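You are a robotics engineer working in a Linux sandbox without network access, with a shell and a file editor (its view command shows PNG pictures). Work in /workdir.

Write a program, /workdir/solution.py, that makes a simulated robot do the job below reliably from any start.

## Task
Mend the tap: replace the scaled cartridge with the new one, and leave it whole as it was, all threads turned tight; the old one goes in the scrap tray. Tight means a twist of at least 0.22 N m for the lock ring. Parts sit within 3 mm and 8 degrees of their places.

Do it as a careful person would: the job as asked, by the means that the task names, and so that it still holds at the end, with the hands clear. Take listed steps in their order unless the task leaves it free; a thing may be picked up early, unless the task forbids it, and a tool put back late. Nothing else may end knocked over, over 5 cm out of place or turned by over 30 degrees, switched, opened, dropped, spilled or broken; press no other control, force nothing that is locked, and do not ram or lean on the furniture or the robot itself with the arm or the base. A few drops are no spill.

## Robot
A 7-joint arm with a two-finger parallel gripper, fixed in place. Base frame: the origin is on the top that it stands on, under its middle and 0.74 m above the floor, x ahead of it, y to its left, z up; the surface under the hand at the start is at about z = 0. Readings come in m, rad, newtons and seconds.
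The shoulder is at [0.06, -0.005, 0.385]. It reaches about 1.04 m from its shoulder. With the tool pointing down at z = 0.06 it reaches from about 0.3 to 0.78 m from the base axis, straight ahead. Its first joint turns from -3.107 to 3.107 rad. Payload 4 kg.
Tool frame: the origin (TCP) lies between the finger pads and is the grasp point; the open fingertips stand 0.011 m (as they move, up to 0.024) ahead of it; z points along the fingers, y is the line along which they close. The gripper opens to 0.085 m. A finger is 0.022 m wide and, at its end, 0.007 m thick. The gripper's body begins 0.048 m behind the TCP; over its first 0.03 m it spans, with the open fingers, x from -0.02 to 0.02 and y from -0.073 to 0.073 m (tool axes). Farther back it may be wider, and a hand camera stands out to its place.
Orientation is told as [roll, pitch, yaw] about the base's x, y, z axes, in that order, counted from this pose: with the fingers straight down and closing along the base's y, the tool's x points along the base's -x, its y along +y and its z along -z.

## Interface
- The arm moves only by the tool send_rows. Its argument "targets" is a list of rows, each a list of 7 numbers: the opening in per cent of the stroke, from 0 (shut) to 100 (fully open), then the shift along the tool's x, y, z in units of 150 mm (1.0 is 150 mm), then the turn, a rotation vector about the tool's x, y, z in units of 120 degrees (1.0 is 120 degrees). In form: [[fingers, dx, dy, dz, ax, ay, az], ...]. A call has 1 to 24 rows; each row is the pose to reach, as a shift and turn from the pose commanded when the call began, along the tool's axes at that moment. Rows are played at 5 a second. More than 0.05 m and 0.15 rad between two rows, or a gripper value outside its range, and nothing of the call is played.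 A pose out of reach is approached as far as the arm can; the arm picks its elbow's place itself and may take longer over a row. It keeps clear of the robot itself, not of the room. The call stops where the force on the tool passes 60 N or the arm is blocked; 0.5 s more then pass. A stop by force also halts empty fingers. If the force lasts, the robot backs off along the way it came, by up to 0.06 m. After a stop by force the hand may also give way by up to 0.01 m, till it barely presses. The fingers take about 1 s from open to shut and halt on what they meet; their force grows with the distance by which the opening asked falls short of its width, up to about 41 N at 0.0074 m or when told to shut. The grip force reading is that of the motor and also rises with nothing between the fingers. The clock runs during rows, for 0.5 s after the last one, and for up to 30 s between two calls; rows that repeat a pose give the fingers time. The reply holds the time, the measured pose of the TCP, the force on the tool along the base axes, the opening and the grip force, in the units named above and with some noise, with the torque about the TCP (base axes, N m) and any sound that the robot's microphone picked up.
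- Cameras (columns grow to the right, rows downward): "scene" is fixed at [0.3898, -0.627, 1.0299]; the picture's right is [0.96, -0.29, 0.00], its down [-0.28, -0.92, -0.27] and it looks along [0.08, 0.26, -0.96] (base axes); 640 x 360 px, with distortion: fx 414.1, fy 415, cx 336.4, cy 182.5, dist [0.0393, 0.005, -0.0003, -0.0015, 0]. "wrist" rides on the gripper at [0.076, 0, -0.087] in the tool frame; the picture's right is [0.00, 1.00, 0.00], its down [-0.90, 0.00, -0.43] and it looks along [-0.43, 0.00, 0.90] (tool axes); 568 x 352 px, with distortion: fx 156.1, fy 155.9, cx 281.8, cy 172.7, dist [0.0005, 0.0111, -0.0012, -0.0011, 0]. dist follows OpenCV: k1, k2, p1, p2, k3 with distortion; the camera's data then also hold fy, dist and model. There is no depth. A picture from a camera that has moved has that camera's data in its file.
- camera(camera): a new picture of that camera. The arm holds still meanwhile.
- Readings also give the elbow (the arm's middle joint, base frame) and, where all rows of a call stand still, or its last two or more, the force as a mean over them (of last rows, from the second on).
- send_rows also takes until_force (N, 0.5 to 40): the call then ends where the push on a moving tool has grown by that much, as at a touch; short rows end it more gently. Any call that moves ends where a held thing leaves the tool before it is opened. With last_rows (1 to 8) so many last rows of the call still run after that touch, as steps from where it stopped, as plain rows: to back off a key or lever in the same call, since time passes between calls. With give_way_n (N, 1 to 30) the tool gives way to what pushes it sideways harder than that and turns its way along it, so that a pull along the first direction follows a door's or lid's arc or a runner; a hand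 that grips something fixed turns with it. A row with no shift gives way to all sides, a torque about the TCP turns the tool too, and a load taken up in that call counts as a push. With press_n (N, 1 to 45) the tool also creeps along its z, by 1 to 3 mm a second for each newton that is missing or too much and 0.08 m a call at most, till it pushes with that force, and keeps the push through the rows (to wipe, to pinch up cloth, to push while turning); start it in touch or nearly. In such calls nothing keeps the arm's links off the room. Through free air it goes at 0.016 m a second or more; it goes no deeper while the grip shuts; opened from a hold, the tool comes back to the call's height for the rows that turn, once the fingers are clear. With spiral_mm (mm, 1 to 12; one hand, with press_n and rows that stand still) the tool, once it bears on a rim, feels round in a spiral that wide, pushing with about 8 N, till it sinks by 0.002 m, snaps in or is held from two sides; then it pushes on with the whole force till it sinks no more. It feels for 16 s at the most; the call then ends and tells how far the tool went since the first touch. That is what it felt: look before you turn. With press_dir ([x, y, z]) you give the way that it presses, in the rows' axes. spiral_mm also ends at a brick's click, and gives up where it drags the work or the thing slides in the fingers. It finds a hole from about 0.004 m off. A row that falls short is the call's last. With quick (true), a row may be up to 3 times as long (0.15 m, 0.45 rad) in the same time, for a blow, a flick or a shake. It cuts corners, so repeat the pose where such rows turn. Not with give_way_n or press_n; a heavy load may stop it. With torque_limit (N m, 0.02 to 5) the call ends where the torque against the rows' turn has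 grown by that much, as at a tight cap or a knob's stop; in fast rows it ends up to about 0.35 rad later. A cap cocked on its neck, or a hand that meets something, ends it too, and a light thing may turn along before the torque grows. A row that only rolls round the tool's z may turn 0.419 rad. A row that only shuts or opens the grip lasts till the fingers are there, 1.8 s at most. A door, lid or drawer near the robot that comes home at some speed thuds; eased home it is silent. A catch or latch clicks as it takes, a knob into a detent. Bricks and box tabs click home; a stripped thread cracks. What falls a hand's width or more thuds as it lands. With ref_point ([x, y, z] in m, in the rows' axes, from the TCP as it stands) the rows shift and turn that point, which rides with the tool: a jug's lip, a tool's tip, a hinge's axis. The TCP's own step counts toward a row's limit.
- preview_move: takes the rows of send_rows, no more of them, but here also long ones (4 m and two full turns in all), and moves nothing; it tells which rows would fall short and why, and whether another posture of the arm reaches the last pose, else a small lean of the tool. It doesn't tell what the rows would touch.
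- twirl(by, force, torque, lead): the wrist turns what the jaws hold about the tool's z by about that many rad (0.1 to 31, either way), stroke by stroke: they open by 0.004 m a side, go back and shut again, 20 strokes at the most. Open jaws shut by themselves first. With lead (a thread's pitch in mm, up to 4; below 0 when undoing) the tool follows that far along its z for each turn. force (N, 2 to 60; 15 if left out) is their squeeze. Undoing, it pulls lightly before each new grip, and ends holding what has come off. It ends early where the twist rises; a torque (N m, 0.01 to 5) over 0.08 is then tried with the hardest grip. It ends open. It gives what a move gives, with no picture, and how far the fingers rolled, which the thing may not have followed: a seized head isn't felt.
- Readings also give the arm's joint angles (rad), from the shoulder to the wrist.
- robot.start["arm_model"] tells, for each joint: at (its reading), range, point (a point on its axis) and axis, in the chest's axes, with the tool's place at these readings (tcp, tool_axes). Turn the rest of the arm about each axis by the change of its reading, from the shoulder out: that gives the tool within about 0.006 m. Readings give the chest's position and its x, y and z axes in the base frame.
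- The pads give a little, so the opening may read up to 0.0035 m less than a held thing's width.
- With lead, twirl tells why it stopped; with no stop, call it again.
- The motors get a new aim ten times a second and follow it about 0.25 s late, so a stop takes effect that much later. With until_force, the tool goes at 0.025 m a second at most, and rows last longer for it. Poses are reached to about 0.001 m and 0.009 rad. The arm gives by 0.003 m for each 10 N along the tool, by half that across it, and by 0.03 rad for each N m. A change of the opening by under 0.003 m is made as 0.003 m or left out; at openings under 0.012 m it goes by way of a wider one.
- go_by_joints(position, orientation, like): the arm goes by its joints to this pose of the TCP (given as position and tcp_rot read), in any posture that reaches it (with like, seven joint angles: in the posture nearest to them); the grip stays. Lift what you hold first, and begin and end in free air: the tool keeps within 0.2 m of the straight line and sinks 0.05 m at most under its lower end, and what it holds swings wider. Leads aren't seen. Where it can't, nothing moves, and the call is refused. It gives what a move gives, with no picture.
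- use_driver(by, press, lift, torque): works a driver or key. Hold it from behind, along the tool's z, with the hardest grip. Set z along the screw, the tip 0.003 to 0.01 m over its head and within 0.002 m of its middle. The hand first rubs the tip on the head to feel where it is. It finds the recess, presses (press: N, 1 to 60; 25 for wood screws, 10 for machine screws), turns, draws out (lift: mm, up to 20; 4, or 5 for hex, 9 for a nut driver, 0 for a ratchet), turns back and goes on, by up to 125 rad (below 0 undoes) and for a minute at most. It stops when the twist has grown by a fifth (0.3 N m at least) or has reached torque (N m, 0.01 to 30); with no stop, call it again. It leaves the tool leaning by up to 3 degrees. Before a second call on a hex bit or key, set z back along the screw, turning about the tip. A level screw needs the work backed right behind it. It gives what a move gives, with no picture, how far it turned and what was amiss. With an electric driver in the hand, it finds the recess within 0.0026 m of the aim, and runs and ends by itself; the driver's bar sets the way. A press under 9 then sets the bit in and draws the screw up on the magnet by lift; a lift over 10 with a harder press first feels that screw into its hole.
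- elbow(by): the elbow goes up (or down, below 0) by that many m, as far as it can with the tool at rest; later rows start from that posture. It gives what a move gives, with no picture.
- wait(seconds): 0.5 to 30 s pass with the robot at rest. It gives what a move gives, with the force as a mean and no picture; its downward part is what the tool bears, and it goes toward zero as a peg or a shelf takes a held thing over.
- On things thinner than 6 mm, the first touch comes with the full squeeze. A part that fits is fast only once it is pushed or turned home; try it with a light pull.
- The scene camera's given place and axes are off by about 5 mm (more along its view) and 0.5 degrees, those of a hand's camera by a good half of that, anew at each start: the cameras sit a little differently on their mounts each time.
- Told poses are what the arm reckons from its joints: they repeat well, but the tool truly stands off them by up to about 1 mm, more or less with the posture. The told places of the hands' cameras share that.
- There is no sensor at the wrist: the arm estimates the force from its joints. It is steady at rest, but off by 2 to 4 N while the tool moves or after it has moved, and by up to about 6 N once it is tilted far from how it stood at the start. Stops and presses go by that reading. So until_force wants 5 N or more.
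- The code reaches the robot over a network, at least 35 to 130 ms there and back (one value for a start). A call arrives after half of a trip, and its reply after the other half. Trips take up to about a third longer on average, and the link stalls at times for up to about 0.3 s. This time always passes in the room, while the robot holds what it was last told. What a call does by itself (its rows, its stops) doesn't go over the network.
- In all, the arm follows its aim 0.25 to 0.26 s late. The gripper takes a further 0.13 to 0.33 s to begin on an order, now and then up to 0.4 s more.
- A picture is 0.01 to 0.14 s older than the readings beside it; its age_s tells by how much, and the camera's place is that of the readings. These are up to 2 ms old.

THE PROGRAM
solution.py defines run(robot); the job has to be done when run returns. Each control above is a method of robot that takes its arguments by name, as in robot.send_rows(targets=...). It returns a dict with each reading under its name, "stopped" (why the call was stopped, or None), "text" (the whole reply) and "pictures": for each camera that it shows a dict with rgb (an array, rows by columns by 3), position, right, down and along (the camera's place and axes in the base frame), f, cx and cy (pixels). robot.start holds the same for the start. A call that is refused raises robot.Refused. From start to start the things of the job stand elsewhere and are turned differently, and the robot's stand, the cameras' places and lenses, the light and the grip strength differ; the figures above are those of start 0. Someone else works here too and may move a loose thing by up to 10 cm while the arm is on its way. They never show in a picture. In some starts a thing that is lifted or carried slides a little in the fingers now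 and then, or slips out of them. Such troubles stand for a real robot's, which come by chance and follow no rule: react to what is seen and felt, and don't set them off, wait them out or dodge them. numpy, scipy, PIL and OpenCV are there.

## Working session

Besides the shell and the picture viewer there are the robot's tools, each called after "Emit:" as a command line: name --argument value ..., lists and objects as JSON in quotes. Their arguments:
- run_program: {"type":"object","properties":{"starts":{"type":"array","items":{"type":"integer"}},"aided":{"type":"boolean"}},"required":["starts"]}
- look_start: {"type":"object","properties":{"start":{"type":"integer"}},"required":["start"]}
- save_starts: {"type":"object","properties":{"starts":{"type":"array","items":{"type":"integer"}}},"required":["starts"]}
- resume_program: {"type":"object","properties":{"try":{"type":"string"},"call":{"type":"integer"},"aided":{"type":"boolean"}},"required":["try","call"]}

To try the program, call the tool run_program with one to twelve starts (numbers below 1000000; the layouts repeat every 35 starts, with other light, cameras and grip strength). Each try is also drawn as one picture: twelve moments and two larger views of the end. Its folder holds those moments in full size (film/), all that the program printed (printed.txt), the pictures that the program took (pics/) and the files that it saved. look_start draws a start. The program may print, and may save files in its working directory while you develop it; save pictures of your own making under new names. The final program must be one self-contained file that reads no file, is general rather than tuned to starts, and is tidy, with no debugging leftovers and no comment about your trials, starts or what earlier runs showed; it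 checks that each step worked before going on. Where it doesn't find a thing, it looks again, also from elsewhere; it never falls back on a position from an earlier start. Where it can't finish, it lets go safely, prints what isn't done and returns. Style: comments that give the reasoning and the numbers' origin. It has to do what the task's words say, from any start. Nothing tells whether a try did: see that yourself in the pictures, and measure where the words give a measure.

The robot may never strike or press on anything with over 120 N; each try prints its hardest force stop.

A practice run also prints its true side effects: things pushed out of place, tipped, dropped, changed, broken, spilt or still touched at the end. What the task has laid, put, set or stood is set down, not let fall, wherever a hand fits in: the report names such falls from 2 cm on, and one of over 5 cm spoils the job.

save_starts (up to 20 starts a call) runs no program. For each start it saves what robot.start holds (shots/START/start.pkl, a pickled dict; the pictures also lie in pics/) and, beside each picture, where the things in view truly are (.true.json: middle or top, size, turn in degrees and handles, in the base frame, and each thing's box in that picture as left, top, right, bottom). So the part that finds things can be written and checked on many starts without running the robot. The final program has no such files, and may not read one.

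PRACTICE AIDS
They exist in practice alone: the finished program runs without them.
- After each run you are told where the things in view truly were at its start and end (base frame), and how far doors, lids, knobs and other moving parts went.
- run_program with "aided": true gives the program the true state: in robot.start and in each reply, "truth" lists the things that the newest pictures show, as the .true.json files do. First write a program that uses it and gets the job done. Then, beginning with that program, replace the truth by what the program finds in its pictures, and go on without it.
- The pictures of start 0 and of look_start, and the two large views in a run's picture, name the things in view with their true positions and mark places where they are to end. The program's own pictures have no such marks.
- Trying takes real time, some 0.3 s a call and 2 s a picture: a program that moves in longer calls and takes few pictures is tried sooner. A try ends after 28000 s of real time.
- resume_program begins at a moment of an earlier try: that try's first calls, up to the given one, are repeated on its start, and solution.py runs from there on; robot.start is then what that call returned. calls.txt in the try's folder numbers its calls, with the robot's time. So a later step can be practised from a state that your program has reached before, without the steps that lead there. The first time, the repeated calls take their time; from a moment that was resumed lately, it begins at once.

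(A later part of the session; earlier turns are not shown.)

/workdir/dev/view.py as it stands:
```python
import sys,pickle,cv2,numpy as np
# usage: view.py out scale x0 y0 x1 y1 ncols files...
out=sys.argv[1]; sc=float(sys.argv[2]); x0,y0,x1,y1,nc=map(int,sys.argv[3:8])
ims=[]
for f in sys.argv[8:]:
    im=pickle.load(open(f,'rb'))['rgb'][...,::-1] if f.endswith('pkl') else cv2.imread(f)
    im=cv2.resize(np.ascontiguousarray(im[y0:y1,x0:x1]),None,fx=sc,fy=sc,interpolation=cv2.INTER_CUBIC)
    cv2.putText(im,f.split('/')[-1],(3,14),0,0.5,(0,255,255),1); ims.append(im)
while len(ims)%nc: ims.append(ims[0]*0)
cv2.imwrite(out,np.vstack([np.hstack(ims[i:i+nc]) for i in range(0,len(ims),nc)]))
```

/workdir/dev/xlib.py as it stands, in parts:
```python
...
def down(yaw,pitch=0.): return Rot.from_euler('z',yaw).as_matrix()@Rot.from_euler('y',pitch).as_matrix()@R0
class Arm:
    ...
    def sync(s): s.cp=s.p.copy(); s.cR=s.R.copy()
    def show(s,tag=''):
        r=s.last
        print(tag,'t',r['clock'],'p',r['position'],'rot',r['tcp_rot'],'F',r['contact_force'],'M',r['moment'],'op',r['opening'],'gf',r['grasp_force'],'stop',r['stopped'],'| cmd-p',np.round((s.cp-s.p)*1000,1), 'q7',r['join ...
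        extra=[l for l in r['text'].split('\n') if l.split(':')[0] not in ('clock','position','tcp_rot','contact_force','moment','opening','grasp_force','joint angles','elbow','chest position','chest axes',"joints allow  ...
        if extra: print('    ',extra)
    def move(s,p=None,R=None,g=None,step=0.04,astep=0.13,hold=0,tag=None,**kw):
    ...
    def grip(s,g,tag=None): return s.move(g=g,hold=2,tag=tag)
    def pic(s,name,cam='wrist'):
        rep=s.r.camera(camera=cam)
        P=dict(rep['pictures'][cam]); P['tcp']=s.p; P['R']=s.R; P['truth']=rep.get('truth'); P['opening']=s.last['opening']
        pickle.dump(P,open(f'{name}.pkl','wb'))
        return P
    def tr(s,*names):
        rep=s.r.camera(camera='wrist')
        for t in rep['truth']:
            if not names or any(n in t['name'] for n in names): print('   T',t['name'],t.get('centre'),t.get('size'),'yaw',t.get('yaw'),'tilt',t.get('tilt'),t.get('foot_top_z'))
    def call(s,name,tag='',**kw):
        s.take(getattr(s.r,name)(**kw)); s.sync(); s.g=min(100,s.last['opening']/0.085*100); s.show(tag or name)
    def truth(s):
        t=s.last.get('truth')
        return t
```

View /workdir/pics/z.png

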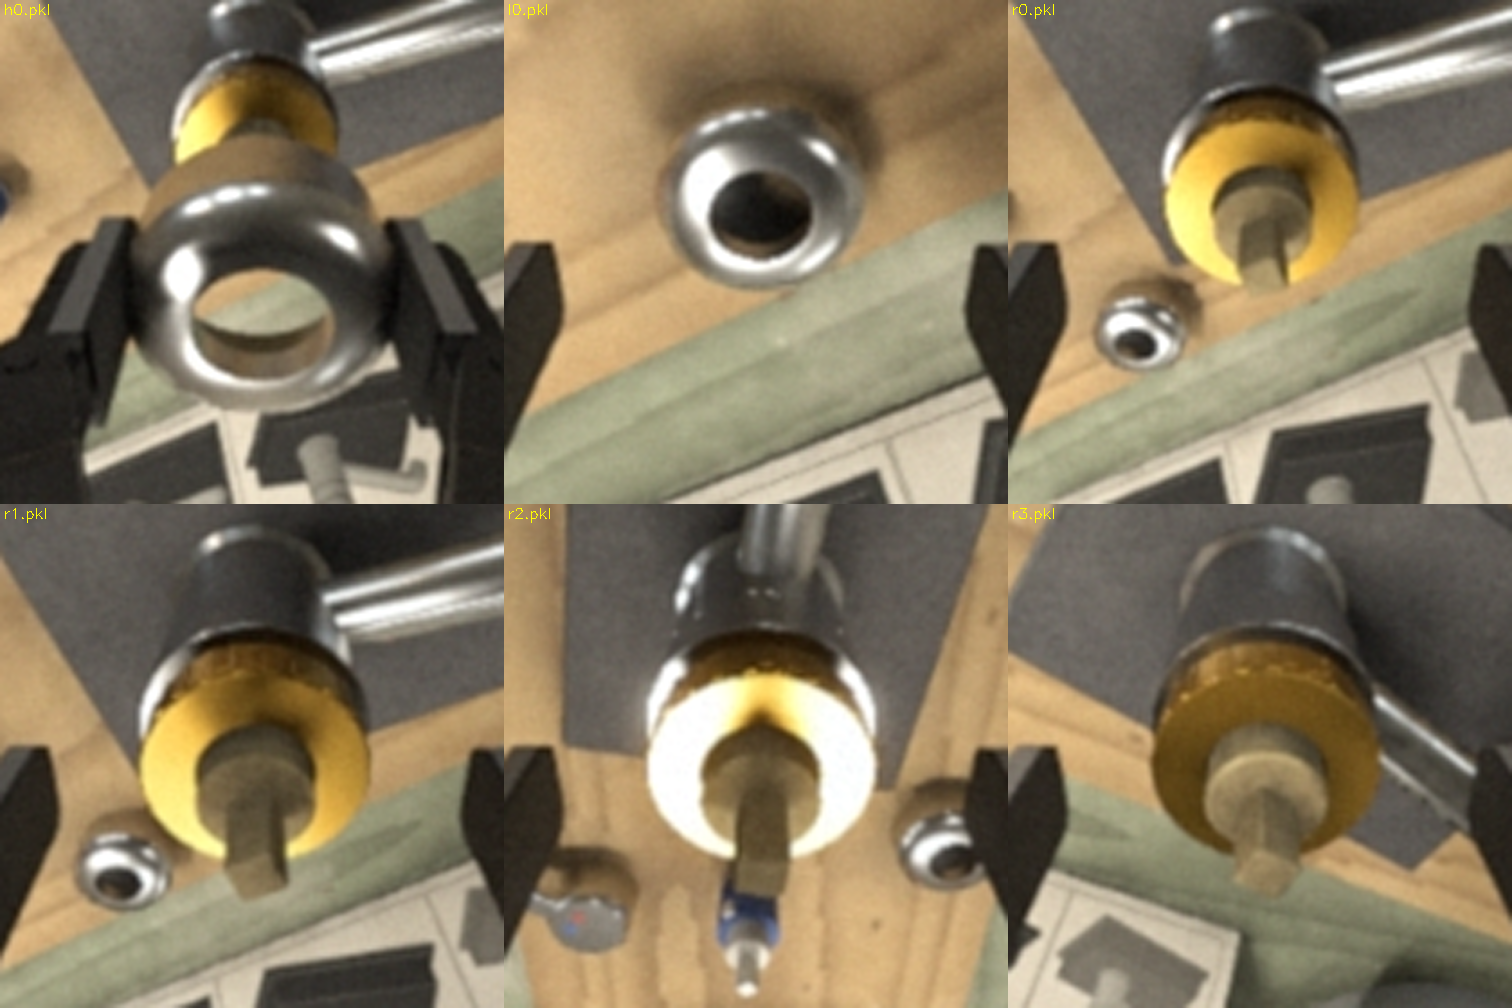

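```bash
cd /workdir; cat > dev/e5.py <<'E'
def run(robot):
    a=Arm(robot)
    X,Y=0.2700,-0.3232
    a.move([X,Y,0.171],down(2.0),tag='at')
    a.grip(0,tag='grip')
    for k in range(12):
        a.move(R=down(2.0+0.05*(k+1)),tag='turn') if k<4 else a.move(R=down(2.2+0.25*(k-3)),tag='turn')
        if k in (3,7,11): a.tr('ring')
    a.grip(70); a.move(R=down(2.0)); 
    a.call('twirl',by=-6.28,force=30,lead=-1.5); a.tr('ring')
E
cat dev/xlib.py dev/e5.py > solution.py
```

```text
(no output)
```

Emit:
resume_program --try "runs/008_start19" --call 43 --aided true

```text
start 19: the program ran to its end; ended at 97 s after 21 calls; force stops 0; side effects: none; picture: runs/009_start19/film.png
truly, at the start (base frame, m): mixer tap middle [0.241, -0.319, 0.083], turned -9.0 degrees; cartridge middle [0.465, -0.33, 0.043], turned -54.0 degrees; dome shroud middle [0.27, -0.323, 0.158], turned -9.0 degrees; tap lever middle [0.239, -0.318, 0.188], turned -9.0 degrees; scrap tray top [0.657, -0.312, 0.013], turned -1.0 degrees; mixer tap kit board middle [0.336, -0.324, 0.005], turned -1.0 degrees
truly, at the end (base frame, m): mixer tap middle [0.241, -0.319, 0.083], turned -9.0 degrees; cartridge middle [0.465, -0.33, 0.043], turned -54.0 degrees; lock ring middle [0.27, -0.323, 0.157], turned 115.0 degrees; dome shroud middle [0.421, -0.22, 0.022], turned -9.0 degrees; tap lever middle [0.453, -0.447, 0.024], turned 57.0 degrees; scaled cartridge middle [0.27, -0.325, 0.157], turned -9.0 degrees; scrap tray top [0.657, -0.312, 0.013], turned -1.0 degrees; mixer tap kit board middle [0.336, -0.324, 0.005], turned -1.0 degrees; mixer tap leaflet middle [0.393, -0.005, 0.133], turned -1.0 degrees; scrap tray middle [0.657, -0.312, 0.023], turned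 -1.0 degrees
.1 -0.1] q7 -0.293
turn t 52.9 p [0.2704, -0.3233, 0.171] rot [-0.002, 0.0, 2.096] F [-0.5, -0.6, -0.1] M [0.11, -0.16, -0.04] op 0.0477 gf 35.6 stop None | cmd-p [-0.4  0.1  0. ] q7 -0.251
turn t 53.7 p [0.2704, -0.3234, 0.171] rot [-0.002, 0.0, 2.142] F [-1.0, -2.1, -0.4] M [-0.18, 0.14, -0.17] op 0.0474 gf 35.3 stop None | cmd-p [-0.4  0.2  0. ] q7 -0.216
turn t 54.4 p [0.2704, -0.3233, 0.171] rot [-0.002, 0.003, 2.195] F [1.4, -2.0, 0.6] M [0.14, -0.05, 0.06] op 0.0474 gf 35.1 stop None | cmd-p [-0.4  0.1  0. ] q7 -0.175
   T lock ring [0.27, -0.323, 0.156] [0.047, 0.047, 0.015] yaw 4.0 tilt 0 [0.148, 0.163]
turn t 55.4 p [0.2704, -0.3232, 0.1711] rot [-0.002, 0.003, 2.445] F [-0.2, -0.6, -0.4] M [0.17, -0.13, 0.04] op 0.0474 gf 34.9 stop None | cmd-p [-0.4  0.  -0.1] q7 -0.014
turn t 56.4 p [0.2704, -0.3232, 0.1711] rot [-0.002, 0.002, 2.698] F [-0.5, 0.1, 1.4] M [-0.5, 0.35, 0.09] op 0.0474 gf 34.7 stop None | cmd-p [-0.4  0.  -0.1] q7 0.182
turn t 57.3 p [0.2704, -0.3232, 0.1712] rot [-0.002, 0.002, 2.942] F [-0.7, -0.1, 0.0] M [0.19, 0.29, 0.1] op 0.0474 gf 34.3 stop None | cmd-p [-0.4  0.  -0.2] q7 0.368
turn t 58.3 p [0.2704, -0.3232, 0.1712] rot [-0.001, 0.002, -3.087] F [-0.4, 0.1, 0.8] M [0.04, 0.16, -0.01] op 0.0474 gf 35.0 stop None | cmd-p [-0.4  0.  -0.2] q7 0.564
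   T lock ring [0.27, -0.323, 0.156] [0.047, 0.047, 0.015] yaw 62.0 tilt 0 [0.148, 0.163]
turn t 59.3 p [0.2704, -0.3232, 0.1713] rot [-0.002, 0.002, -2.839] F [-0.4, -2.5, 1.5] M [0.47, 0.3, 0.07] op 0.0474 gf 35.1 stop None | cmd-p [-0.4  0.  -0.3] q7 0.756
turn t 60.2 p [0.2704, -0.3232, 0.1714] rot [-0.002, 0.0, -2.586] F [-0.4, -0.2, -1.2] M [-0.3, -0.28, 0.11] op 0.0474 gf 34.3 stop None | cmd-p [-0.4  0.  -0.4] q7 0.934
turn t 61.2 p [0.2704, -0.3231, 0.1714] rot [-0.002, 0.0, -2.34] F [-1.1, -1.5, -1.9] M [-0.07, -0.24, 0.03] op 0.0474 gf 35.0 stop None | cmd-p [-0.4 -0.1 -0.4] q7 1.127
turn t 62.1 p [0.2704, -0.3231, 0.1715] rot [-0.002, -0.002, -2.085] F [-2.0, -1.0, 2.6] M [0.22, 0.01, 0.07] op 0.0474 gf 34.4 stop None | cmd-p [-0.4 -0.1 -0.5] q7 1.33
   T lock ring [0.27, -0.323, 0.156] [0.047, 0.047, 0.015] yaw 119.0 tilt 0 [0.148, 0.164]
twirl t 96.8 p [0.2705, -0.323, 0.1731] rot [-0.002, 0.005, -1.148] F [0.4, -0.7, -1.4] M [0.11, 0.14, 0.07] op 0.071 gf 0.0 stop None | cmd-p [0. 0. 0.] q7 2.19
     ['mean force: [0.21, -0.75, -1.12]', 'fingers rolled: -6.283', 'strokes: 3']
   T lock ring [0.27, -0.323, 0.157] [0.047, 0.047, 0.015] yaw 115.0 tilt 0 [0.15, 0.165]
```

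```bash
cd /workdir; d=$(ls -d runs/* | tail -1); head -10 $d/printed.txt | cut -c1-200; tail -1 $d/calls.txt
```

```text
at t 49.3 p [0.2704, -0.3233, 0.171] rot [-0.002, 0.0, 1.993] F [-0.2, -0.8, -0.9] M [0.02, 0.04, 0.02] op 0.0851 gf 0.0 stop None | cmd-p [-0.4  0.1  0. ] q7 -0.328
grip t 51.4 p [0.2704, -0.3233, 0.1711] rot [-0.002, 0.0, 1.993] F [-0.6, -0.9, 0.1] M [0.22, -0.25, 0.02] op 0.0477 gf 36.0 stop None | cmd-p [-0.4  0.1 -0.1] q7 -0.33
     ['mean force: [-0.39, -0.93, -0.95]']
turn t 52.2 p [0.2704, -0.3233, 0.1711] rot [-0.002, 0.0, 2.04] F [-1.0, -1.6, -1.4] M [0.4, -0.24, -0.12] op 0.0477 gf 35.7 stop None | cmd-p [-0.4  0.1 -0.1] q7 -0.293
turn t 52.9 p [0.2704, -0.3233, 0.171] rot [-0.002, 0.0, 2.096] F [-0.5, -0.6, -0.1] M [0.11, -0.16, -0.04] op 0.0477 gf 35.6 stop None | cmd-p [-0.4  0.1  0. ] q7 -0.251
turn t 53.7 p [0.2704, -0.3234, 0.171] rot [-0.002, 0.0, 2.142] F [-1.0, -2.1, -0.4] M [-0.18, 0.14, -0.17] op 0.0474 gf 35.3 stop None | cmd-p [-0.4  0.2  0. ] q7 -0.216
turn t 54.4 p [0.2704, -0.3233, 0.171] rot [-0.002, 0.003, 2.195] F [1.4, -2.0, 0.6] M [0.14, -0.05, 0.06] op 0.0474 gf 35.1 stop None | cmd-p [-0.4  0.1  0. ] q7 -0.175
   T lock ring [0.27, -0.323, 0.156] [0.047, 0.047, 0.015] yaw 4.0 tilt 0 [0.148, 0.163]
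turn t 55.4 p [0.2704, -0.3232, 0.1711] rot [-0.002, 0.003, 2.445] F [-0.2, -0.6, -0.4] M [0.17, -0.13, 0.04] op 0.0474 gf 34.9 stop None | cmd-p [-0.4  0.  -0.1] q7 -0.014
turn t 56.4 p [0.2704, -0.3232, 0.1711] rot [-0.002, 0.002, 2.698] F [-0.5, 0.1, 1.4] M [-0.5, 0.35, 0.09] op 0.0474 gf 34.7 stop None | cmd-p [-0.4  0.  -0.1] q7 0.182
64 96.9 s camera
```

```bash
cd /workdir; cat > dev/e6.py <<'E'
def run(robot):
    a=Arm(robot)
    print(a.last['joint angles'],a.last['elbow'])
    for k in range(6):
        a.call('twirl',by=-3.14,force=30,lead=-1.5); a.tr('ring'); print(a.last['joint angles'],a.last['elbow'])
        if a.last['opening']<0.05: break
    a.pic('t0')
E
cat dev/xlib.py dev/e6.py > solution.py
```

```text
(no output)
```

Emit:
resume_program --try "runs/009_start19" --call 63 --aided true

```text
start 19: the program ran to its end; ended at 251 s after 13 calls; force stops 0; side effects: none; picture: runs/010_start19/film.png
truly, at the start (base frame, m): mixer tap middle [0.241, -0.319, 0.083], turned -9.0 degrees; cartridge middle [0.465, -0.33, 0.043], turned -54.0 degrees; dome shroud middle [0.27, -0.323, 0.158], turned -9.0 degrees; tap lever middle [0.239, -0.318, 0.188], turned -9.0 degrees; scrap tray top [0.657, -0.312, 0.013], turned -1.0 degrees; mixer tap kit board middle [0.336, -0.324, 0.005], turned -1.0 degrees
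truly, at the end (base frame, m): mixer tap middle [0.241, -0.319, 0.083], turned -9.0 degrees; cartridge middle [0.465, -0.33, 0.043], turned -54.0 degrees; lock ring middle [0.271, -0.324, 0.16], turned 117.0 degrees; dome shroud middle [0.421, -0.22, 0.022], turned -9.0 degrees; tap lever middle [0.453, -0.447, 0.024], turned 57.0 degrees; scaled cartridge middle [0.27, -0.325, 0.157], turned -9.0 degrees; scrap tray top [0.657, -0.312, 0.013], turned -1.0 degrees; mixer tap kit board middle [0.336, -0.324, 0.005], turned -1.0 degrees; mixer tap leaflet middle [0.393, -0.005, 0.133], turned -1.0 degrees; scrap tray middle [0.657, -0.312, 0.023], turned -1.0 degrees
l t 119.1 p [0.2702, -0.3225, 0.1736] rot [-0.002, 0.002, -1.147] F [0.8, -0.7, -0.6] M [-0.05, 0.04, 0.06] op 0.0703 gf 0.0 stop None | cmd-p [0. 0. 0.] q7 2.236
     ['mean force: [0.89, -0.82, -0.51]', 'fingers rolled: -3.142', 'strokes: 2']
   T lock ring [0.27, -0.323, 0.158] [0.047, 0.047, 0.015] yaw -66.0 tilt 0 [0.151, 0.166]
[-1.573, 0.721, -0.853, 2.009, 0.787, 0.78, 2.236] [0.0521, -0.274, 0.7039]
twirl t 141.7 p [0.2707, -0.3233, 0.1748] rot [-0.005, -0.004, -1.15] F [-0.8, -0.7, -1.7] M [0.08, -0.11, 0.0] op 0.0703 gf 0.1 stop None | cmd-p [0. 0. 0.] q7 2.267
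     ['mean force: [-0.72, -0.76, -1.64]', 'fingers rolled: -3.142', 'strokes: 2']
   T lock ring [0.27, -0.323, 0.159] [0.047, 0.047, 0.015] yaw 114.0 tilt 0 [0.151, 0.166]
[-1.539, 0.695, -0.801, 2.011, 0.747, 0.754, 2.267] [0.061, -0.2662, 0.7111]
twirl t 164.1 p [0.2706, -0.3235, 0.1751] rot [-0.002, -0.011, -1.143] F [0.1, -0.4, -1.0] M [-0.18, 0.15, 0.13] op 0.0703 gf 0.0 stop None | cmd-p [0. 0. 0.] q7 2.302
     ['mean force: [0.05, -0.38, -0.02]', 'fingers rolled: -3.142', 'strokes: 2']
   T lock ring [0.27, -0.323, 0.16] [0.047, 0.047, 0.015] yaw -66.0 tilt 0 [0.152, 0.167]
[-1.524, 0.675, -0.766, 2.019, 0.719, 0.724, 2.302] [0.065, -0.2601, 0.7159]
twirl t 187.3 p [0.2705, -0.3232, 0.1757] rot [0.003, -0.012, -1.138] F [-1.1, -1.3, 0.1] M [0.15, -0.08, -0.02] op 0.0703 gf 0.1 stop None | cmd-p [0. 0. 0.] q7 2.334
     ['mean force: [-1.06, -1.44, 0.11]', 'fingers rolled: -3.142', 'strokes: 2']
   T lock ring [0.271, -0.324, 0.16] [0.047, 0.047, 0.015] yaw 115.0 tilt 0 [0.152, 0.167]
[-1.513, 0.663, -0.742, 2.023, 0.695, 0.707, 2.334] [0.068, -0.2561, 0.7189]
twirl t 218.9 p [0.2702, -0.3225, 0.1767] rot [0.004, -0.014, -1.136] F [0.6, -1.4, -1.9] M [0.01, 0.17, -0.03] op 0.0703 gf 0.1 stop None | cmd-p [0. 0. 0.] q7 2.353
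     ['mean force: [0.73, -1.49, -1.74]', 'fingers rolled: -3.142', 'strokes: 3']
   T lock ring [0.271, -0.324, 0.16] [0.047, 0.047, 0.015] yaw 117.0 tilt 0 [0.152, 0.167]
[-1.501, 0.651, -0.723, 2.026, 0.674, 0.698, 2.353] [0.071, -0.252, 0.7219]
twirl t 250.5 p [0.2698, -0.322, 0.1781] rot [0.003, -0.008, -1.126] F [-0.5, -0.9, -1.5] M [0.05, -0.12, 0.06] op 0.0703 gf 0.1 stop None | cmd-p [0. 0. 0.] q7 2.379
     ['mean force: [-0.55, -0.83, -1.62]', 'fingers rolled: -3.142', 'strokes: 3']
   T lock ring [0.271, -0.324, 0.16] [0.047, 0.047, 0.015] yaw 117.0 tilt 0 [0.152, 0.167]
[-1.497, 0.648, -0.717, 2.021, 0.656, 0.703, 2.379] [0.0711, -0.2501, 0.7231]
```

```bash
cd /workdir; cat runs/010_start19/calls.txt | tail -14 | tr '\n' ';'; cat > dev/e7.py <<'E'
def run(robot):
    a=Arm(robot); a.show('start'); a.pic('t0')
    X,Y=0.2700,-0.3232
    a.move([X,Y,0.175],down(-1.14))
    a.grip(0,tag='grip'); a.tr('ring')
    for k in range(3):
        a.move(a.cp+[0,0,0.002],tag='pull',hold=2); a.tr('ring')
    a.pic('t1')
E
cat dev/xlib.py dev/e7.py > solution.py
```

```text
63 96.8 s twirl;64 119.1 s twirl;65 119.1 s camera;66 141.7 s twirl;67 141.7 s camera;68 164.1 s twirl;69 164.1 s camera;70 187.3 s twirl;71 187.4 s camera;72 218.9 s twirl;73 218.9 s camera;74 250.5 s twirl;75 250.5 s camera;76 250.6 s camera;
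```

Emit:
resume_program --try "runs/010_start19" --call 70 --aided true

```text
start 19: the program ran to its end; ended at 194 s after 11 calls; force stops 0; side effects: mixer nut is still touched; picture: runs/011_start19/film.png
truly, at the start (base frame, m): mixer tap middle [0.241, -0.319, 0.083], turned -9.0 degrees; cartridge middle [0.465, -0.33, 0.043], turned -54.0 degrees; dome shroud middle [0.27, -0.323, 0.158], turned -9.0 degrees; tap lever middle [0.239, -0.318, 0.188], turned -9.0 degrees; scrap tray top [0.657, -0.312, 0.013], turned -1.0 degrees; mixer tap kit board middle [0.336, -0.324, 0.005], turned -1.0 degrees
truly, at the end (base frame, m): mixer tap middle [0.241, -0.319, 0.083], turned -9.0 degrees; cartridge middle [0.465, -0.33, 0.043], turned -54.0 degrees; lock ring middle [0.27, -0.323, 0.166], turned 115.0 degrees; dome shroud middle [0.421, -0.22, 0.022], turned -9.0 degrees; tap lever middle [0.453, -0.447, 0.024], turned 57.0 degrees; scaled cartridge middle [0.27, -0.325, 0.157], turned -9.0 degrees; scrap tray top [0.657, -0.312, 0.013], turned -1.0 degrees; mixer tap kit board middle [0.336, -0.324, 0.005], turned -1.0 degrees; mixer tap leaflet middle [0.393, -0.005, 0.133], turned -1.0 degrees; scrap tray middle [0.657, -0.312, 0.023], turned -1.0 degrees
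start t 187.3 p [0.2703, -0.3232, 0.1757] rot [0.003, -0.013, -1.138] F [-1.1, -1.3, 0.1] M [0.15, -0.08, -0.02] op 0.0703 gf 0.0 stop None | cmd-p [0. 0. 0.] q7 2.334
     ['mean force: [-1.06, -1.44, 0.11]', 'fingers rolled: -3.142', 'strokes: 2']
grip t 189.9 p [0.2707, -0.3235, 0.1746] rot [0.002, -0.005, -1.138] F [-0.3, -0.5, 0.1] M [-0.01, 0.06, -0.02] op 0.0466 gf 36.2 stop None | cmd-p [-0.7  0.3  0.4] q7 2.337
     ['mean force: [-0.02, -0.42, 0.18]']
   T lock ring [0.271, -0.324, 0.16] [0.047, 0.047, 0.015] yaw 115.0 tilt 0 [0.152, 0.167]
pull t 191.1 p [0.2704, -0.3234, 0.1768] rot [0.002, -0.005, -1.138] F [-0.2, -0.2, -1.5] M [-0.04, -0.02, -0.06] op 0.0466 gf 36.2 stop None | cmd-p [-0.4  0.2  0.2] q7 2.34
     ['mean force: [-0.1, -0.25, -2.04]']
   T lock ring [0.271, -0.324, 0.162] [0.047, 0.047, 0.015] yaw 115.0 tilt 0 [0.154, 0.169]
pull t 192.3 p [0.2704, -0.3233, 0.1786] rot [0.002, -0.005, -1.138] F [-1.0, -0.9, -1.0] M [0.07, -0.15, -0.14] op 0.0466 gf 36.3 stop None | cmd-p [-0.4  0.1  0.4] q7 2.346
     ['mean force: [-0.9, -0.91, -1.05]']
   T lock ring [0.27, -0.323, 0.164] [0.047, 0.047, 0.015] yaw 115.0 tilt 0 [0.156, 0.171]
pull t 193.5 p [0.2703, -0.3232, 0.1805] rot [0.002, -0.005, -1.138] F [-0.9, -1.3, -1.9] M [0.14, -0.13, -0.18] op 0.0466 gf 36.1 stop None | cmd-p [-0.3  0.   0.5] q7 2.349
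     ['mean force: [-0.84, -1.13, -1.88]']
   T lock ring [0.27, -0.323, 0.166] [0.047, 0.047, 0.015] yaw 115.0 tilt 0 [0.158, 0.173]
```

```bash
cd /workdir; cat > dev/e8.py <<'E'
def run(robot):
    a=Arm(robot); a.g=0
    X,Y=0.2701,-0.3232
    a.move([X,Y,0.24],tag='up'); a.pic('h0')
    a.move(R=down(-3.1)); a.move(R=down(1.2),tag='yaw')
    P=[0.52,-0.24]
    a.move([*P,0.24]); a.move([*P,0.045])
    a.move([*P,0.0],until_force=6,tag='set')
    a.grip(100); a.move(a.cp+[0,0,0.03]); a.pic('l0'); a.tr('ring')
    a.move([*P,0.25]); a.move([X,Y,0.25]); a.move([X,Y,0.18],down(np.radians(81))); a.pic('r0');  a.tr('scaled')
    a.move(R=down(np.radians(-9))); a.pic('r1')
    a.move([X,Y,0.187],tag='at'); a.grip(0,tag='grip'); a.pic('r2')
    for k in range(3):
        a.move(a.cp+[0,0,0.003],tag='pull',hold=2); a.tr('scaled')
    a.move([X,Y,0.25],step=0.01,tag='up'); a.pic('r3');  a.tr('scaled')
    P=[0.657,-0.312]
    a.move([*P,0.25]); a.move([*P,0.10])
    a.move([*P,0.0],until_force=6,tag='set')
    a.grip(60); a.move(a.cp+[0,0,0.03]); a.pic('l1'); a.tr('scaled')
    a.move([*P,0.25],g=100); a.move([X,Y,0.25]); a.move([X,Y,0.17],down(np.radians(-9))); a.pic('b0')
    a.move(R=down(np.radians(-99))); a.pic('b1')
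    a.move(R=down(np.radians(81))); a.pic('b2')
    a.move([X,Y+0.07,0.17]); a.pic('b3')
E
cat dev/xlib.py dev/e8.py > solution.py
```

```text
(no output)
```

Emit:
resume_program --try "runs/011_start19" --call 80 --aided true

```text
start 19: the program ran to its end; ended at 252 s after 48 calls; force stops 0; side effects: none; picture: runs/012_start19/film.png
truly, at the start (base frame, m): mixer tap middle [0.241, -0.319, 0.083], turned -9.0 degrees; cartridge middle [0.465, -0.33, 0.043], turned -54.0 degrees; dome shroud middle [0.27, -0.323, 0.158], turned -9.0 degrees; tap lever middle [0.239, -0.318, 0.188], turned -9.0 degrees; scrap tray top [0.657, -0.312, 0.013], turned -1.0 degrees; mixer tap kit board middle [0.336, -0.324, 0.005], turned -1.0 degrees
truly, at the end (base frame, m): mixer tap middle [0.241, -0.319, 0.083], turned -9.0 degrees; cartridge middle [0.465, -0.33, 0.043], turned -54.0 degrees; lock ring middle [0.519, -0.24, 0.017], turned -111.0 degrees; dome shroud middle [0.421, -0.22, 0.022], turned -9.0 degrees; tap lever middle [0.453, -0.447, 0.024], turned 57.0 degrees; scaled cartridge middle [0.657, -0.313, 0.047], turned -9.0 degrees; scrap tray top [0.657, -0.312, 0.013], turned -1.0 degrees; mixer tap kit board middle [0.336, -0.324, 0.005], turned -1.0 degrees; mixer tap leaflet middle [0.393, -0.005, 0.133], turned -1.0 degrees; scrap tray middle [0.657, -0.312, 0.023], turned -1.0 degrees
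1
     ["stopped in row 1: the force on the tool changed by as much as was asked; the commanded pose now lies on the row's line, as far along as the tool got"]
   T lock ring [0.519, -0.24, 0.017] [0.047, 0.047, 0.015] yaw -111.0 tilt 0 [0.009, 0.024]
   T scaled cartridge [0.27, -0.325, 0.157] [0.035, 0.038, 0.068] yaw -9.0 tilt 0 [0.123, 0.191]
at t 219.8 p [0.2706, -0.3236, 0.1877] rot [0.0, 0.002, -0.153] F [0.1, -0.9, -1.5] M [0.05, 0.03, -0.1] op 0.0851 gf 0.0 stop None | cmd-p [-0.5  0.4 -0.7] q7 -1.841
grip t 222.1 p [0.2707, -0.3237, 0.1876] rot [0.0, 0.002, -0.153] F [-0.2, -0.5, -1.2] M [0.0, 0.0, -0.08] op 0.0241 gf 36.8 stop None | cmd-p [-0.6  0.5 -0.6] q7 -1.841
     ['mean force: [0.09, -0.64, -1.35]']
pull t 223.3 p [0.2707, -0.3235, 0.1907] rot [0.0, 0.002, -0.153] F [-1.1, -0.6, -1.5] M [0.02, -0.15, 0.02] op 0.0241 gf 37.1 stop None | cmd-p [-0.6  0.3 -0.7] q7 -1.845
     ['mean force: [-1.03, -0.38, -1.66]']
   T scaled cartridge [0.27, -0.325, 0.16] [0.035, 0.038, 0.068] yaw -9.0 tilt 0 [0.126, 0.194]
pull t 224.5 p [0.2703, -0.3232, 0.1937] rot [0.0, 0.002, -0.153] F [-1.0, -1.1, -2.2] M [0.03, -0.17, -0.04] op 0.0241 gf 36.9 stop None | cmd-p [-0.2  0.  -0.7] q7 -1.85
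     ['mean force: [-0.93, -1.05, -2.09]']
   T scaled cartridge [0.27, -0.325, 0.163] [0.035, 0.038, 0.068] yaw -9.0 tilt 0 [0.129, 0.197]
pull t 225.7 p [0.2706, -0.3231, 0.1968] rot [0.0, 0.002, -0.153] F [-1.3, -0.9, -1.3] M [-0.06, -0.25, -0.11] op 0.0241 gf 36.6 stop None | cmd-p [-0.5 -0.1 -0.8] q7 -1.855
     ['mean force: [-1.27, -0.53, -1.66]']
   T scaled cartridge [0.27, -0.325, 0.166] [0.035, 0.038, 0.068] yaw -9.0 tilt 0 [0.132, 0.2]
up t 227.6 p [0.271, -0.3231, 0.251] rot [0.0, 0.002, -0.153] F [-0.2, -0.8, -2.3] M [0.03, 0.02, -0.01] op 0.0241 gf 36.8 stop None | cmd-p [-0.9 -0.1 -1. ] q7 -1.943
   T scaled cartridge [0.27, -0.325, 0.22] [0.035, 0.038, 0.068] yaw -9.0 tilt 0 [0.186, 0.254]
set t 233.6 p [0.6569, -0.3115, 0.0775] rot [0.0, 0.002, -0.154] F [-0.3, -0.8, 0.2] M [0.12, -0.08, 0.14] op 0.0241 gf 36.9 stop stopped in row 1: the force on the tool changed by as much as was asked; the commanded pose now lies on the row's line, as far along as the tool got | cmd-p [  0.1  -0.5 -77.5] q7 -2.567
     ["stopped in row 1: the force on the tool changed by as much as was asked; the commanded pose now lies on the row's line, as far along as the tool got"]
   T scaled cartridge [0.657, -0.313, 0.047] [0.035, 0.038, 0.068] yaw -9.0 tilt 0 [0.013, 0.081]
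```

```bash
cd /workdir; d=$(ls -d runs/* | tail -1); head -9 $d/printed.txt | cut -c1-200; tail -1 $d/calls.txt;  python3 dev/view.py pics/z.png 2.8 212 115 352 275 4 $d/{h0,l0,r0,r1,r2,r3,l1,b0,b1,b2}.pkl $d/b3.pkl
```

```text
up t 194.6 p [0.2703, -0.3234, 0.2409] rot [0.0, -0.004, -1.136] F [0.4, -1.2, -1.4] M [0.11, 0.12, 0.09] op 0.0466 gf 36.0 stop None | cmd-p [-0.2  0.2 -0.9] q7 2.459
yaw t 202.1 p [0.2706, -0.3236, 0.2409] rot [0.001, -0.002, 1.199] F [-1.4, -0.8, -1.5] M [-0.03, -0.08, 0.03] op 0.0466 gf 36.2 stop None | cmd-p [-0.5  0.4 -0.9] q7 -0.838
set t 207.1 p [0.519, -0.2398, 0.0311] rot [0.002, -0.002, 1.2] F [-0.2, -1.6, 0.2] M [0.18, 0.08, 0.14] op 0.0466 gf 36.0 stop stopped in row 1: the force on the tool changed by as much as was asked;
     ["stopped in row 1: the force on the tool changed by as much as was asked; the commanded pose now lies on the row's line, as far along as the tool got"]
   T lock ring [0.519, -0.24, 0.017] [0.047, 0.047, 0.015] yaw -111.0 tilt 0 [0.009, 0.024]
   T scaled cartridge [0.27, -0.325, 0.157] [0.035, 0.038, 0.068] yaw -9.0 tilt 0 [0.123, 0.191]
at t 219.8 p [0.2706, -0.3236, 0.1877] rot [0.0, 0.002, -0.153] F [0.1, -0.9, -1.5] M [0.05, 0.03, -0.1] op 0.0851 gf 0.0 stop None | cmd-p [-0.5  0.4 -0.7] q7 -1.841
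grip t 222.1 p [0.2707, -0.3237, 0.1876] rot [0.0, 0.002, -0.153] F [-0.2, -0.5, -1.2] M [0.0, 0.0, -0.08] op 0.0241 gf 36.8 stop None | cmd-p [-0.6  0.5 -0.6] q7 -1.841
     ['mean force: [0.09, -0.64, -1.35]']
128 251.8 s camera
```

View /workdir/pics/z.png

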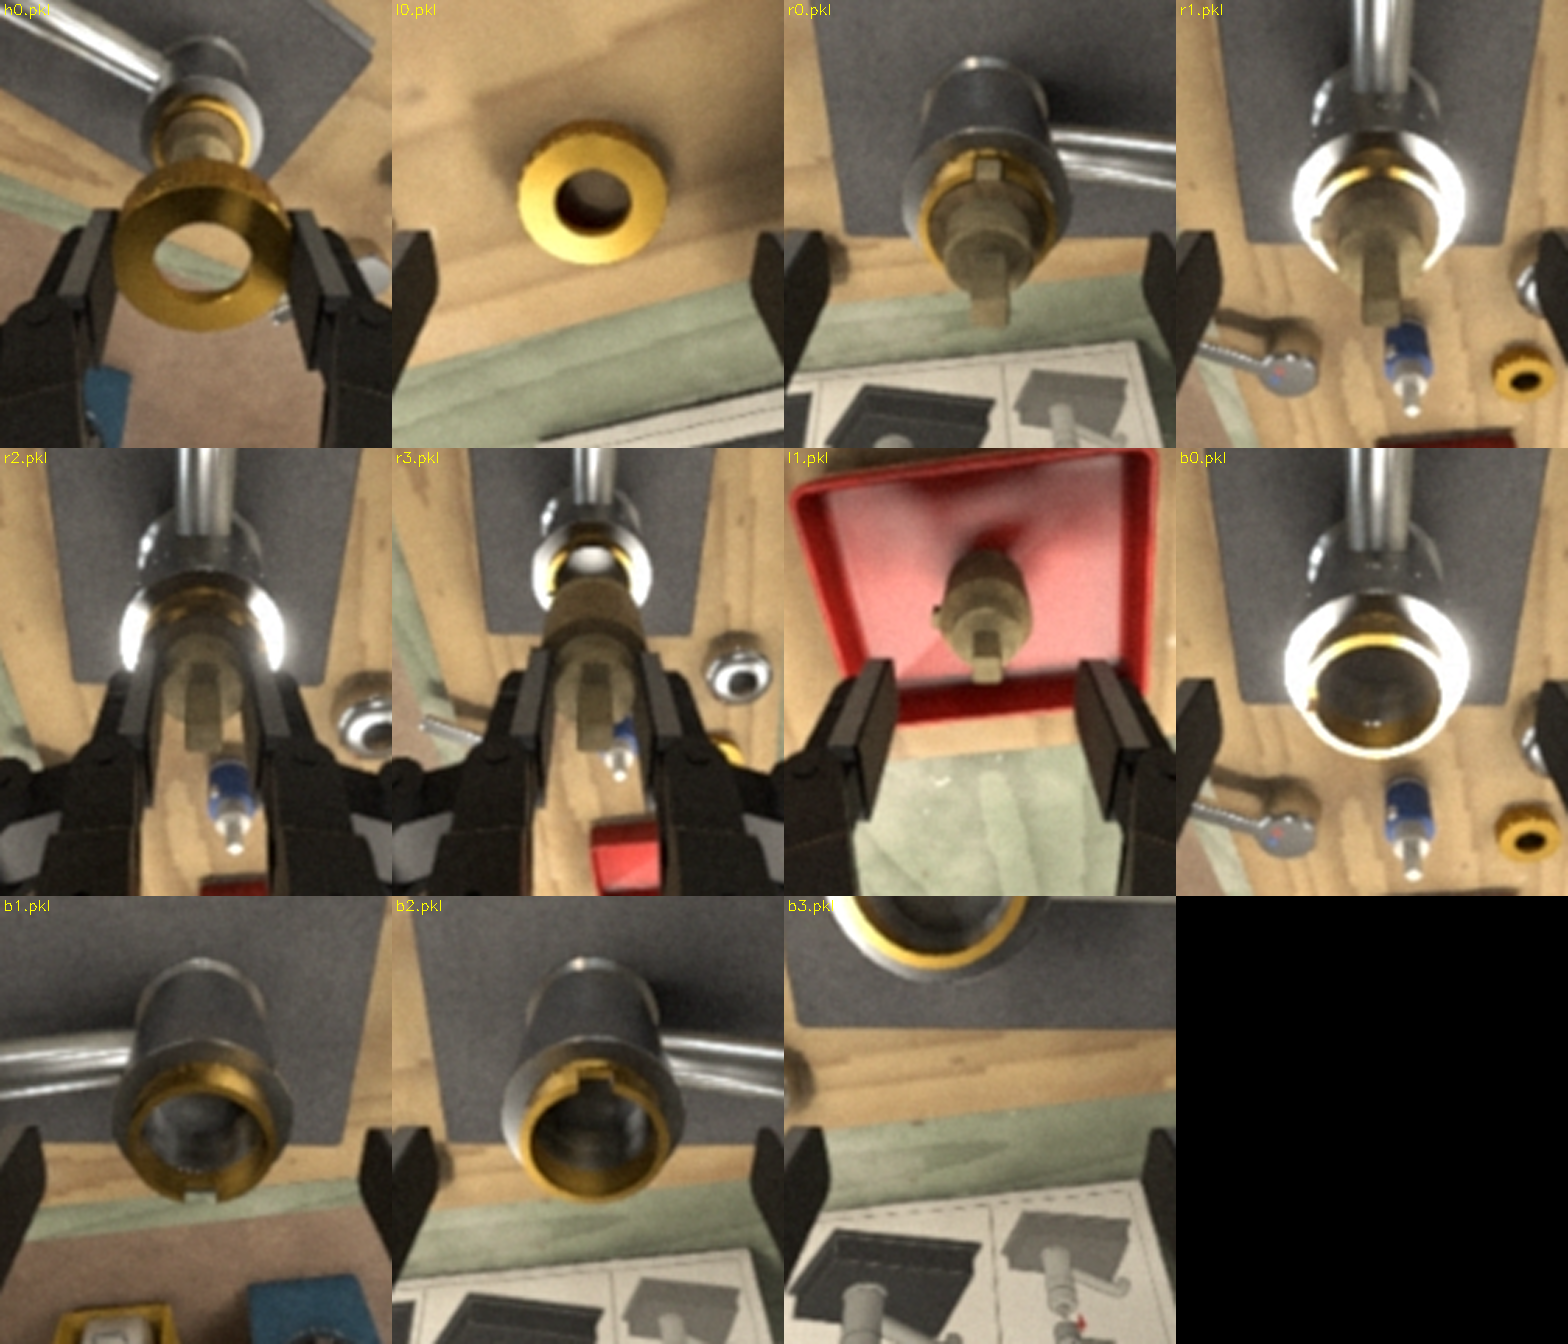

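```bash
cd /workdir; python3 - <<'E'
s=open('dev/xlib.py').read()
s=s.replace("'stop',r['stopped']","'stop',(r['stopped'] or '')[:40]").replace("if extra: print('    ',extra)","extra=[e[:150] for e in extra if not e.startswith('stopped in row')]\n        if extra: print('    ',extra)")
open('dev/xlib.py','w').write(s)
E
cat > dev/e9.py <<'E'
def run(robot):
    a=Arm(robot); rad=np.radians
    X,Y=0.2702,-0.3232
    a.move([X,Y+0.07,0.26])
    P=np.array([0.465,-0.33])+0.0015*np.array([np.cos(rad(36)),np.sin(rad(36))])
    a.move([*P,0.26],down(rad(36)))
    a.move([*P,0.083],g=50); a.pic('c0'); a.grip(0,tag='grip'); a.tr('cartridge'); a.pic('c1')
    a.move([*P,0.25]); a.move([X,Y,0.25],down(rad(81))); a.move([X,Y,0.236],tag='above'); a.pic('c2'); a.tr('cartridge')
    a.move([X,Y,0.19],until_force=6,step=0.005,tag='in'); a.tr('cartridge'); a.pic('c3')
    a.move(a.cp+[0,0,-0.004],tag='push',hold=2); a.tr('cartridge')
    a.move(a.cp+[0,0,0.004]); a.grip(100); a.tr('cartridge')
    a.move([X,Y,0.25]); 
    P=[0.519,-0.24]
    a.move([*P,0.25]); a.move([*P,0.0315]); a.grip(0,tag='grip'); a.move([*P,0.24]); a.move([X,Y,0.24]); a.tr('ring')
    a.move([X,Y,0.19]); a.tr('ring')
    a.move([X,Y,0.165],until_force=6,step=0.005,tag='on'); a.tr('ring')
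E
cat dev/xlib.py dev/e9.py > solution.py
```

```text
(no output)
```

Emit:
resume_program --try "runs/012_start19" --call 127 --aided true

```text
start 19: the program ran to its end; ended at 281 s after 31 calls; force stops 0; side effects: mixer nut is still touched; picture: runs/013_start19/film.png
truly, at the start (base frame, m): mixer tap middle [0.241, -0.319, 0.083], turned -9.0 degrees; cartridge middle [0.465, -0.33, 0.043], turned -54.0 degrees; dome shroud middle [0.27, -0.323, 0.158], turned -9.0 degrees; tap lever middle [0.239, -0.318, 0.188], turned -9.0 degrees; scrap tray top [0.657, -0.312, 0.013], turned -1.0 degrees; mixer tap kit board middle [0.336, -0.324, 0.005], turned -1.0 degrees
truly, at the end (base frame, m): mixer tap middle [0.241, -0.319, 0.083], turned -9.0 degrees; cartridge middle [0.268, -0.343, 0.175], turned -4.0 degrees; lock ring middle [0.271, -0.319, 0.187], turned -108.0 degrees; dome shroud middle [0.421, -0.22, 0.022], turned -9.0 degrees; tap lever middle [0.453, -0.447, 0.024], turned 57.0 degrees; scaled cartridge middle [0.657, -0.313, 0.047], turned -9.0 degrees; scrap tray top [0.657, -0.312, 0.013], turned -1.0 degrees; mixer tap kit board middle [0.336, -0.324, 0.005], turned -1.0 degrees; mixer tap leaflet middle [0.393, -0.005, 0.133], turned -1.0 degrees; scrap tray middle [0.657, -0.312, 0.023], turned -1.0 degrees
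grip t 258.5 p [0.4706, -0.3324, 0.0878] rot [-0.018, -0.007, 0.626] F [2.7, -4.9, 5.8] M [-0.26, -0.16, 0.0] op 0.0111 gf 36.4 stop  | cmd-p [-4.4  3.3 -4.8] q7 -1.485
     ['mean force: [1.9, -3.11, 4.06]']
   T cartridge [0.481, -0.333, 0.046] [0.035, 0.038, 0.068] yaw -54.0 tilt 13 [0.008, 0.083]
   T scaled cartridge [0.657, -0.313, 0.047] [0.035, 0.038, 0.068] yaw -9.0 tilt 0 [0.013, 0.081]
above t 263.0 p [0.2708, -0.324, 0.2354] rot [-0.002, -0.007, 1.417] F [0.6, -1.2, 0.4] M [-0.01, 0.14, 0.08] op 0.0089 gf 36.8 stop  | cmd-p [-0.6  0.8  0.6] q7 -0.56
   T cartridge [0.272, -0.316, 0.191] [0.035, 0.038, 0.068] yaw -9.0 tilt 1 [0.157, 0.225]
   T scaled cartridge [0.657, -0.313, 0.047] [0.035, 0.038, 0.068] yaw -9.0 tilt 0 [0.013, 0.081]
in t 264.1 p [0.2706, -0.3239, 0.2353] rot [-0.002, -0.009, 1.417] F [-0.5, -0.6, -1.7] M [0.17, -0.04, -0.04] op 0.0089 gf 36.6 stop stopped in row 2: the force on the tool  | cmd-p [ -0.4   0.7 -45.3] q7 -0.559
   T cartridge [0.272, -0.316, 0.191] [0.035, 0.038, 0.068] yaw -9.0 tilt 1 [0.157, 0.225]
   T scaled cartridge [0.657, -0.313, 0.047] [0.035, 0.038, 0.068] yaw -9.0 tilt 0 [0.013, 0.081]
push t 265.4 p [0.2708, -0.3242, 0.2352] rot [-0.002, -0.01, 1.417] F [-2.9, -0.5, 7.2] M [0.33, -0.02, 0.02] op 0.0089 gf 36.8 stop  | cmd-p [-0.2  0.3 -3.9] q7 -0.557
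     ['mean force: [-2.83, -0.33, 6.78]']
   T cartridge [0.272, -0.316, 0.191] [0.035, 0.038, 0.068] yaw -9.0 tilt 1 [0.157, 0.225]
   T scaled cartridge [0.657, -0.313, 0.047] [0.035, 0.038, 0.068] yaw -9.0 tilt 0 [0.013, 0.081]
   T cartridge [0.267, -0.343, 0.174] [0.035, 0.038, 0.068] yaw -6.0 tilt 65 [0.139, 0.209]
   T scaled cartridge [0.657, -0.313, 0.047] [0.035, 0.038, 0.068] yaw -9.0 tilt 0 [0.013, 0.081]
grip t 275.4 p [0.5187, -0.2405, 0.0306] rot [0.0, -0.007, 1.416] F [0.0, -0.4, -1.4] M [-0.01, 0.08, 0.0] op 0.0485 gf 36.3 stop  | cmd-p [0.3 0.5 0.9] q7 -1.019
     ['mean force: [0.09, -0.48, -1.43]']
   T lock ring [0.271, -0.322, 0.226] [0.047, 0.047, 0.015] yaw -111.0 tilt 0 [0.218, 0.233]
   T lock ring [0.271, -0.32, 0.184] [0.047, 0.047, 0.015] yaw -110.0 tilt 29 [0.164, 0.204]
on t 281.1 p [0.2711, -0.3225, 0.1953] rot [0.0, -0.007, 1.416] F [0.9, 0.6, -1.9] M [-0.12, 0.25, 0.01] op 0.0481 gf 33.2 stop stopped in row 2: the force on the tool  | cmd-p [ -0.9  -0.7 -30.3] q7 -0.517
   T lock ring [0.271, -0.319, 0.187] [0.047, 0.047, 0.015] yaw -108.0 tilt 33 [0.167, 0.208]
```

```bash
cd /workdir; d=$(ls -d runs/* | tail -1); grep -v scaled $d/printed.txt | head -9 | cut -c1-200; tail -1 $d/calls.txt
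```

```text
grip t 258.5 p [0.4706, -0.3324, 0.0878] rot [-0.018, -0.007, 0.626] F [2.7, -4.9, 5.8] M [-0.26, -0.16, 0.0] op 0.0111 gf 36.4 stop  | cmd-p [-4.4  3.3 -4.8] q7 -1.485
     ['mean force: [1.9, -3.11, 4.06]']
   T cartridge [0.481, -0.333, 0.046] [0.035, 0.038, 0.068] yaw -54.0 tilt 13 [0.008, 0.083]
above t 263.0 p [0.2708, -0.324, 0.2354] rot [-0.002, -0.007, 1.417] F [0.6, -1.2, 0.4] M [-0.01, 0.14, 0.08] op 0.0089 gf 36.8 stop  | cmd-p [-0.6  0.8  0.6] q7 -0.56
   T cartridge [0.272, -0.316, 0.191] [0.035, 0.038, 0.068] yaw -9.0 tilt 1 [0.157, 0.225]
in t 264.1 p [0.2706, -0.3239, 0.2353] rot [-0.002, -0.009, 1.417] F [-0.5, -0.6, -1.7] M [0.17, -0.04, -0.04] op 0.0089 gf 36.6 stop stopped in row 2: the force on the tool  | cmd-p [ -0.4   0.7 -45.
   T cartridge [0.272, -0.316, 0.191] [0.035, 0.038, 0.068] yaw -9.0 tilt 1 [0.157, 0.225]
push t 265.4 p [0.2708, -0.3242, 0.2352] rot [-0.002, -0.01, 1.417] F [-2.9, -0.5, 7.2] M [0.33, -0.02, 0.02] op 0.0089 gf 36.8 stop  | cmd-p [-0.2  0.3 -3.9] q7 -0.557
     ['mean force: [-2.83, -0.33, 6.78]']
158 281.2 s camera
```

```bash
cd /workdir; d=runs/013_start19; python3 dev/view.py pics/z.png 2.5 200 115 370 275 3 $d/{c0,c1,c2}.pkl; python3 -c "
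import pickle
for n in ('c0','c1'):
    P=pickle.load(open('$d/'+n+'.pkl','rb')); print(P['tcp'],P['opening'],[(t['centre'],t['yaw'],t['tilt']) for t in P['truth'] if t['name']=='cartridge'])
for n in ('b0','b1','b2'):
    P=pickle.load(open('runs/012_start19/'+n+'.pkl','rb')); print(P['tcp'],P['opening'],[(t['centre'],t['yaw'],t['tilt']) for t in P['truth'] if t['name']=='cartridge'])
"; sed -n 127,136p $d/calls.txt
```

```text
[ 0.4673 -0.3288  0.0823] 0.0429 [([0.485, -0.339, 0.044], -54.0, 4)]
[ 0.4706 -0.3324  0.0878] 0.0111 [([0.481, -0.333, 0.046], -54.0, 13)]
[ 0.2705 -0.323   0.1704] 0.0851 [([0.465, -0.33, 0.043], -54.0, 0)]
[ 0.2708 -0.3231  0.1705] 0.0851 [([0.465, -0.33, 0.043], -54.0, 0)]
[ 0.2705 -0.3231  0.1701] 0.0851 [([0.465, -0.33, 0.043], -54.0, 0)]
127 251.8 s send_rows
128 252.9 s send_rows
129 254.9 s send_rows
130 256.4 s send_rows
131 256.5 s camera
132 258.5 s send_rows
133 258.5 s camera
134 258.6 s camera
135 260.3 s send_rows
136 262.2 s send_rows
```

View /workdir/pics/z.png

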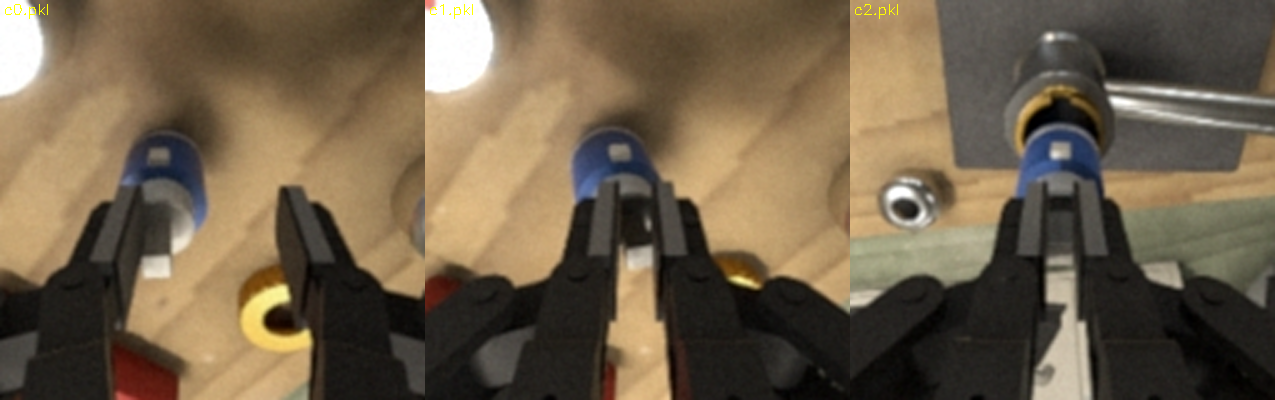

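```bash
cd /workdir; python3 - <<'E'
s=open('dev/xlib.py').read()
s=s.replace("    def truth(s):","""    def get(s,name):
        for cam in ('wrist','scene'):
            for t in s.r.camera(camera=cam)['truth']:
                if t['name']==name and 'centre' in t: return np.array(t['centre']),np.radians(t['yaw']),t['tilt']
    def truth(s):""")
s=s.replace("any(n in t['name'] for n in names)","any(t['name'].startswith(n) or (n in t['name'] and n!='cartridge') for n in names)")
open('dev/xlib.py','w').write(s)
E
cat > dev/e9.py <<'E'
def run(robot):
    a=Arm(robot); rad=np.radians
    X,Y=0.2702,-0.3232
    a.move([X,Y+0.07,0.26]); a.tr('cartridge')
    P=np.array([0.465,-0.33])+0.0015*np.array([np.cos(rad(36)),np.sin(rad(36))])
    a.move([*P,0.26],down(rad(36))); a.tr('cartridge')
    a.move([*P,0.13]); a.tr('cartridge')
    c,y,t=a.get('cartridge'); y+=np.pi/2;P=c[:2]+0.0015*np.array([np.cos(y),np.sin(y)])
    a.move([*P,0.13],down(y)); a.move([*P,0.083]); a.tr('cartridge'); a.pic('c0'); a.grip(0,tag='grip'); a.tr('cartridge'); a.pic('c1')
    a.move([*P,0.25]); a.move([X,Y,0.25],down(rad(81))); a.move([X,Y,0.236],tag='above'); a.pic('c2'); a.tr('cartridge')
    a.move([X,Y,0.19],until_force=6,step=0.005,tag='in'); a.tr('cartridge'); a.pic('c3')
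    a.sync(); a.move(a.cp+[0,0,-0.004],tag='push',hold=2); a.tr('cartridge')
    a.move(a.cp+[0,0,0.004]); a.grip(100); a.tr('cartridge')
    a.move([X,Y,0.25]); 
    P=[0.519,-0.24]
    a.move([*P,0.25]); a.move([*P,0.08]); a.tr('ring'); a.move([*P,0.0315]); a.grip(0,tag='grip'); a.move([*P,0.24]); a.move([X,Y,0.24]); a.tr('ring')
    a.move([X,Y,0.19]); a.tr('ring')
    a.move([X,Y,0.165],until_force=6,step=0.005,tag='on'); a.tr('ring')
E
cat dev/xlib.py dev/e9.py > solution.py
```

```text
(no output)
```

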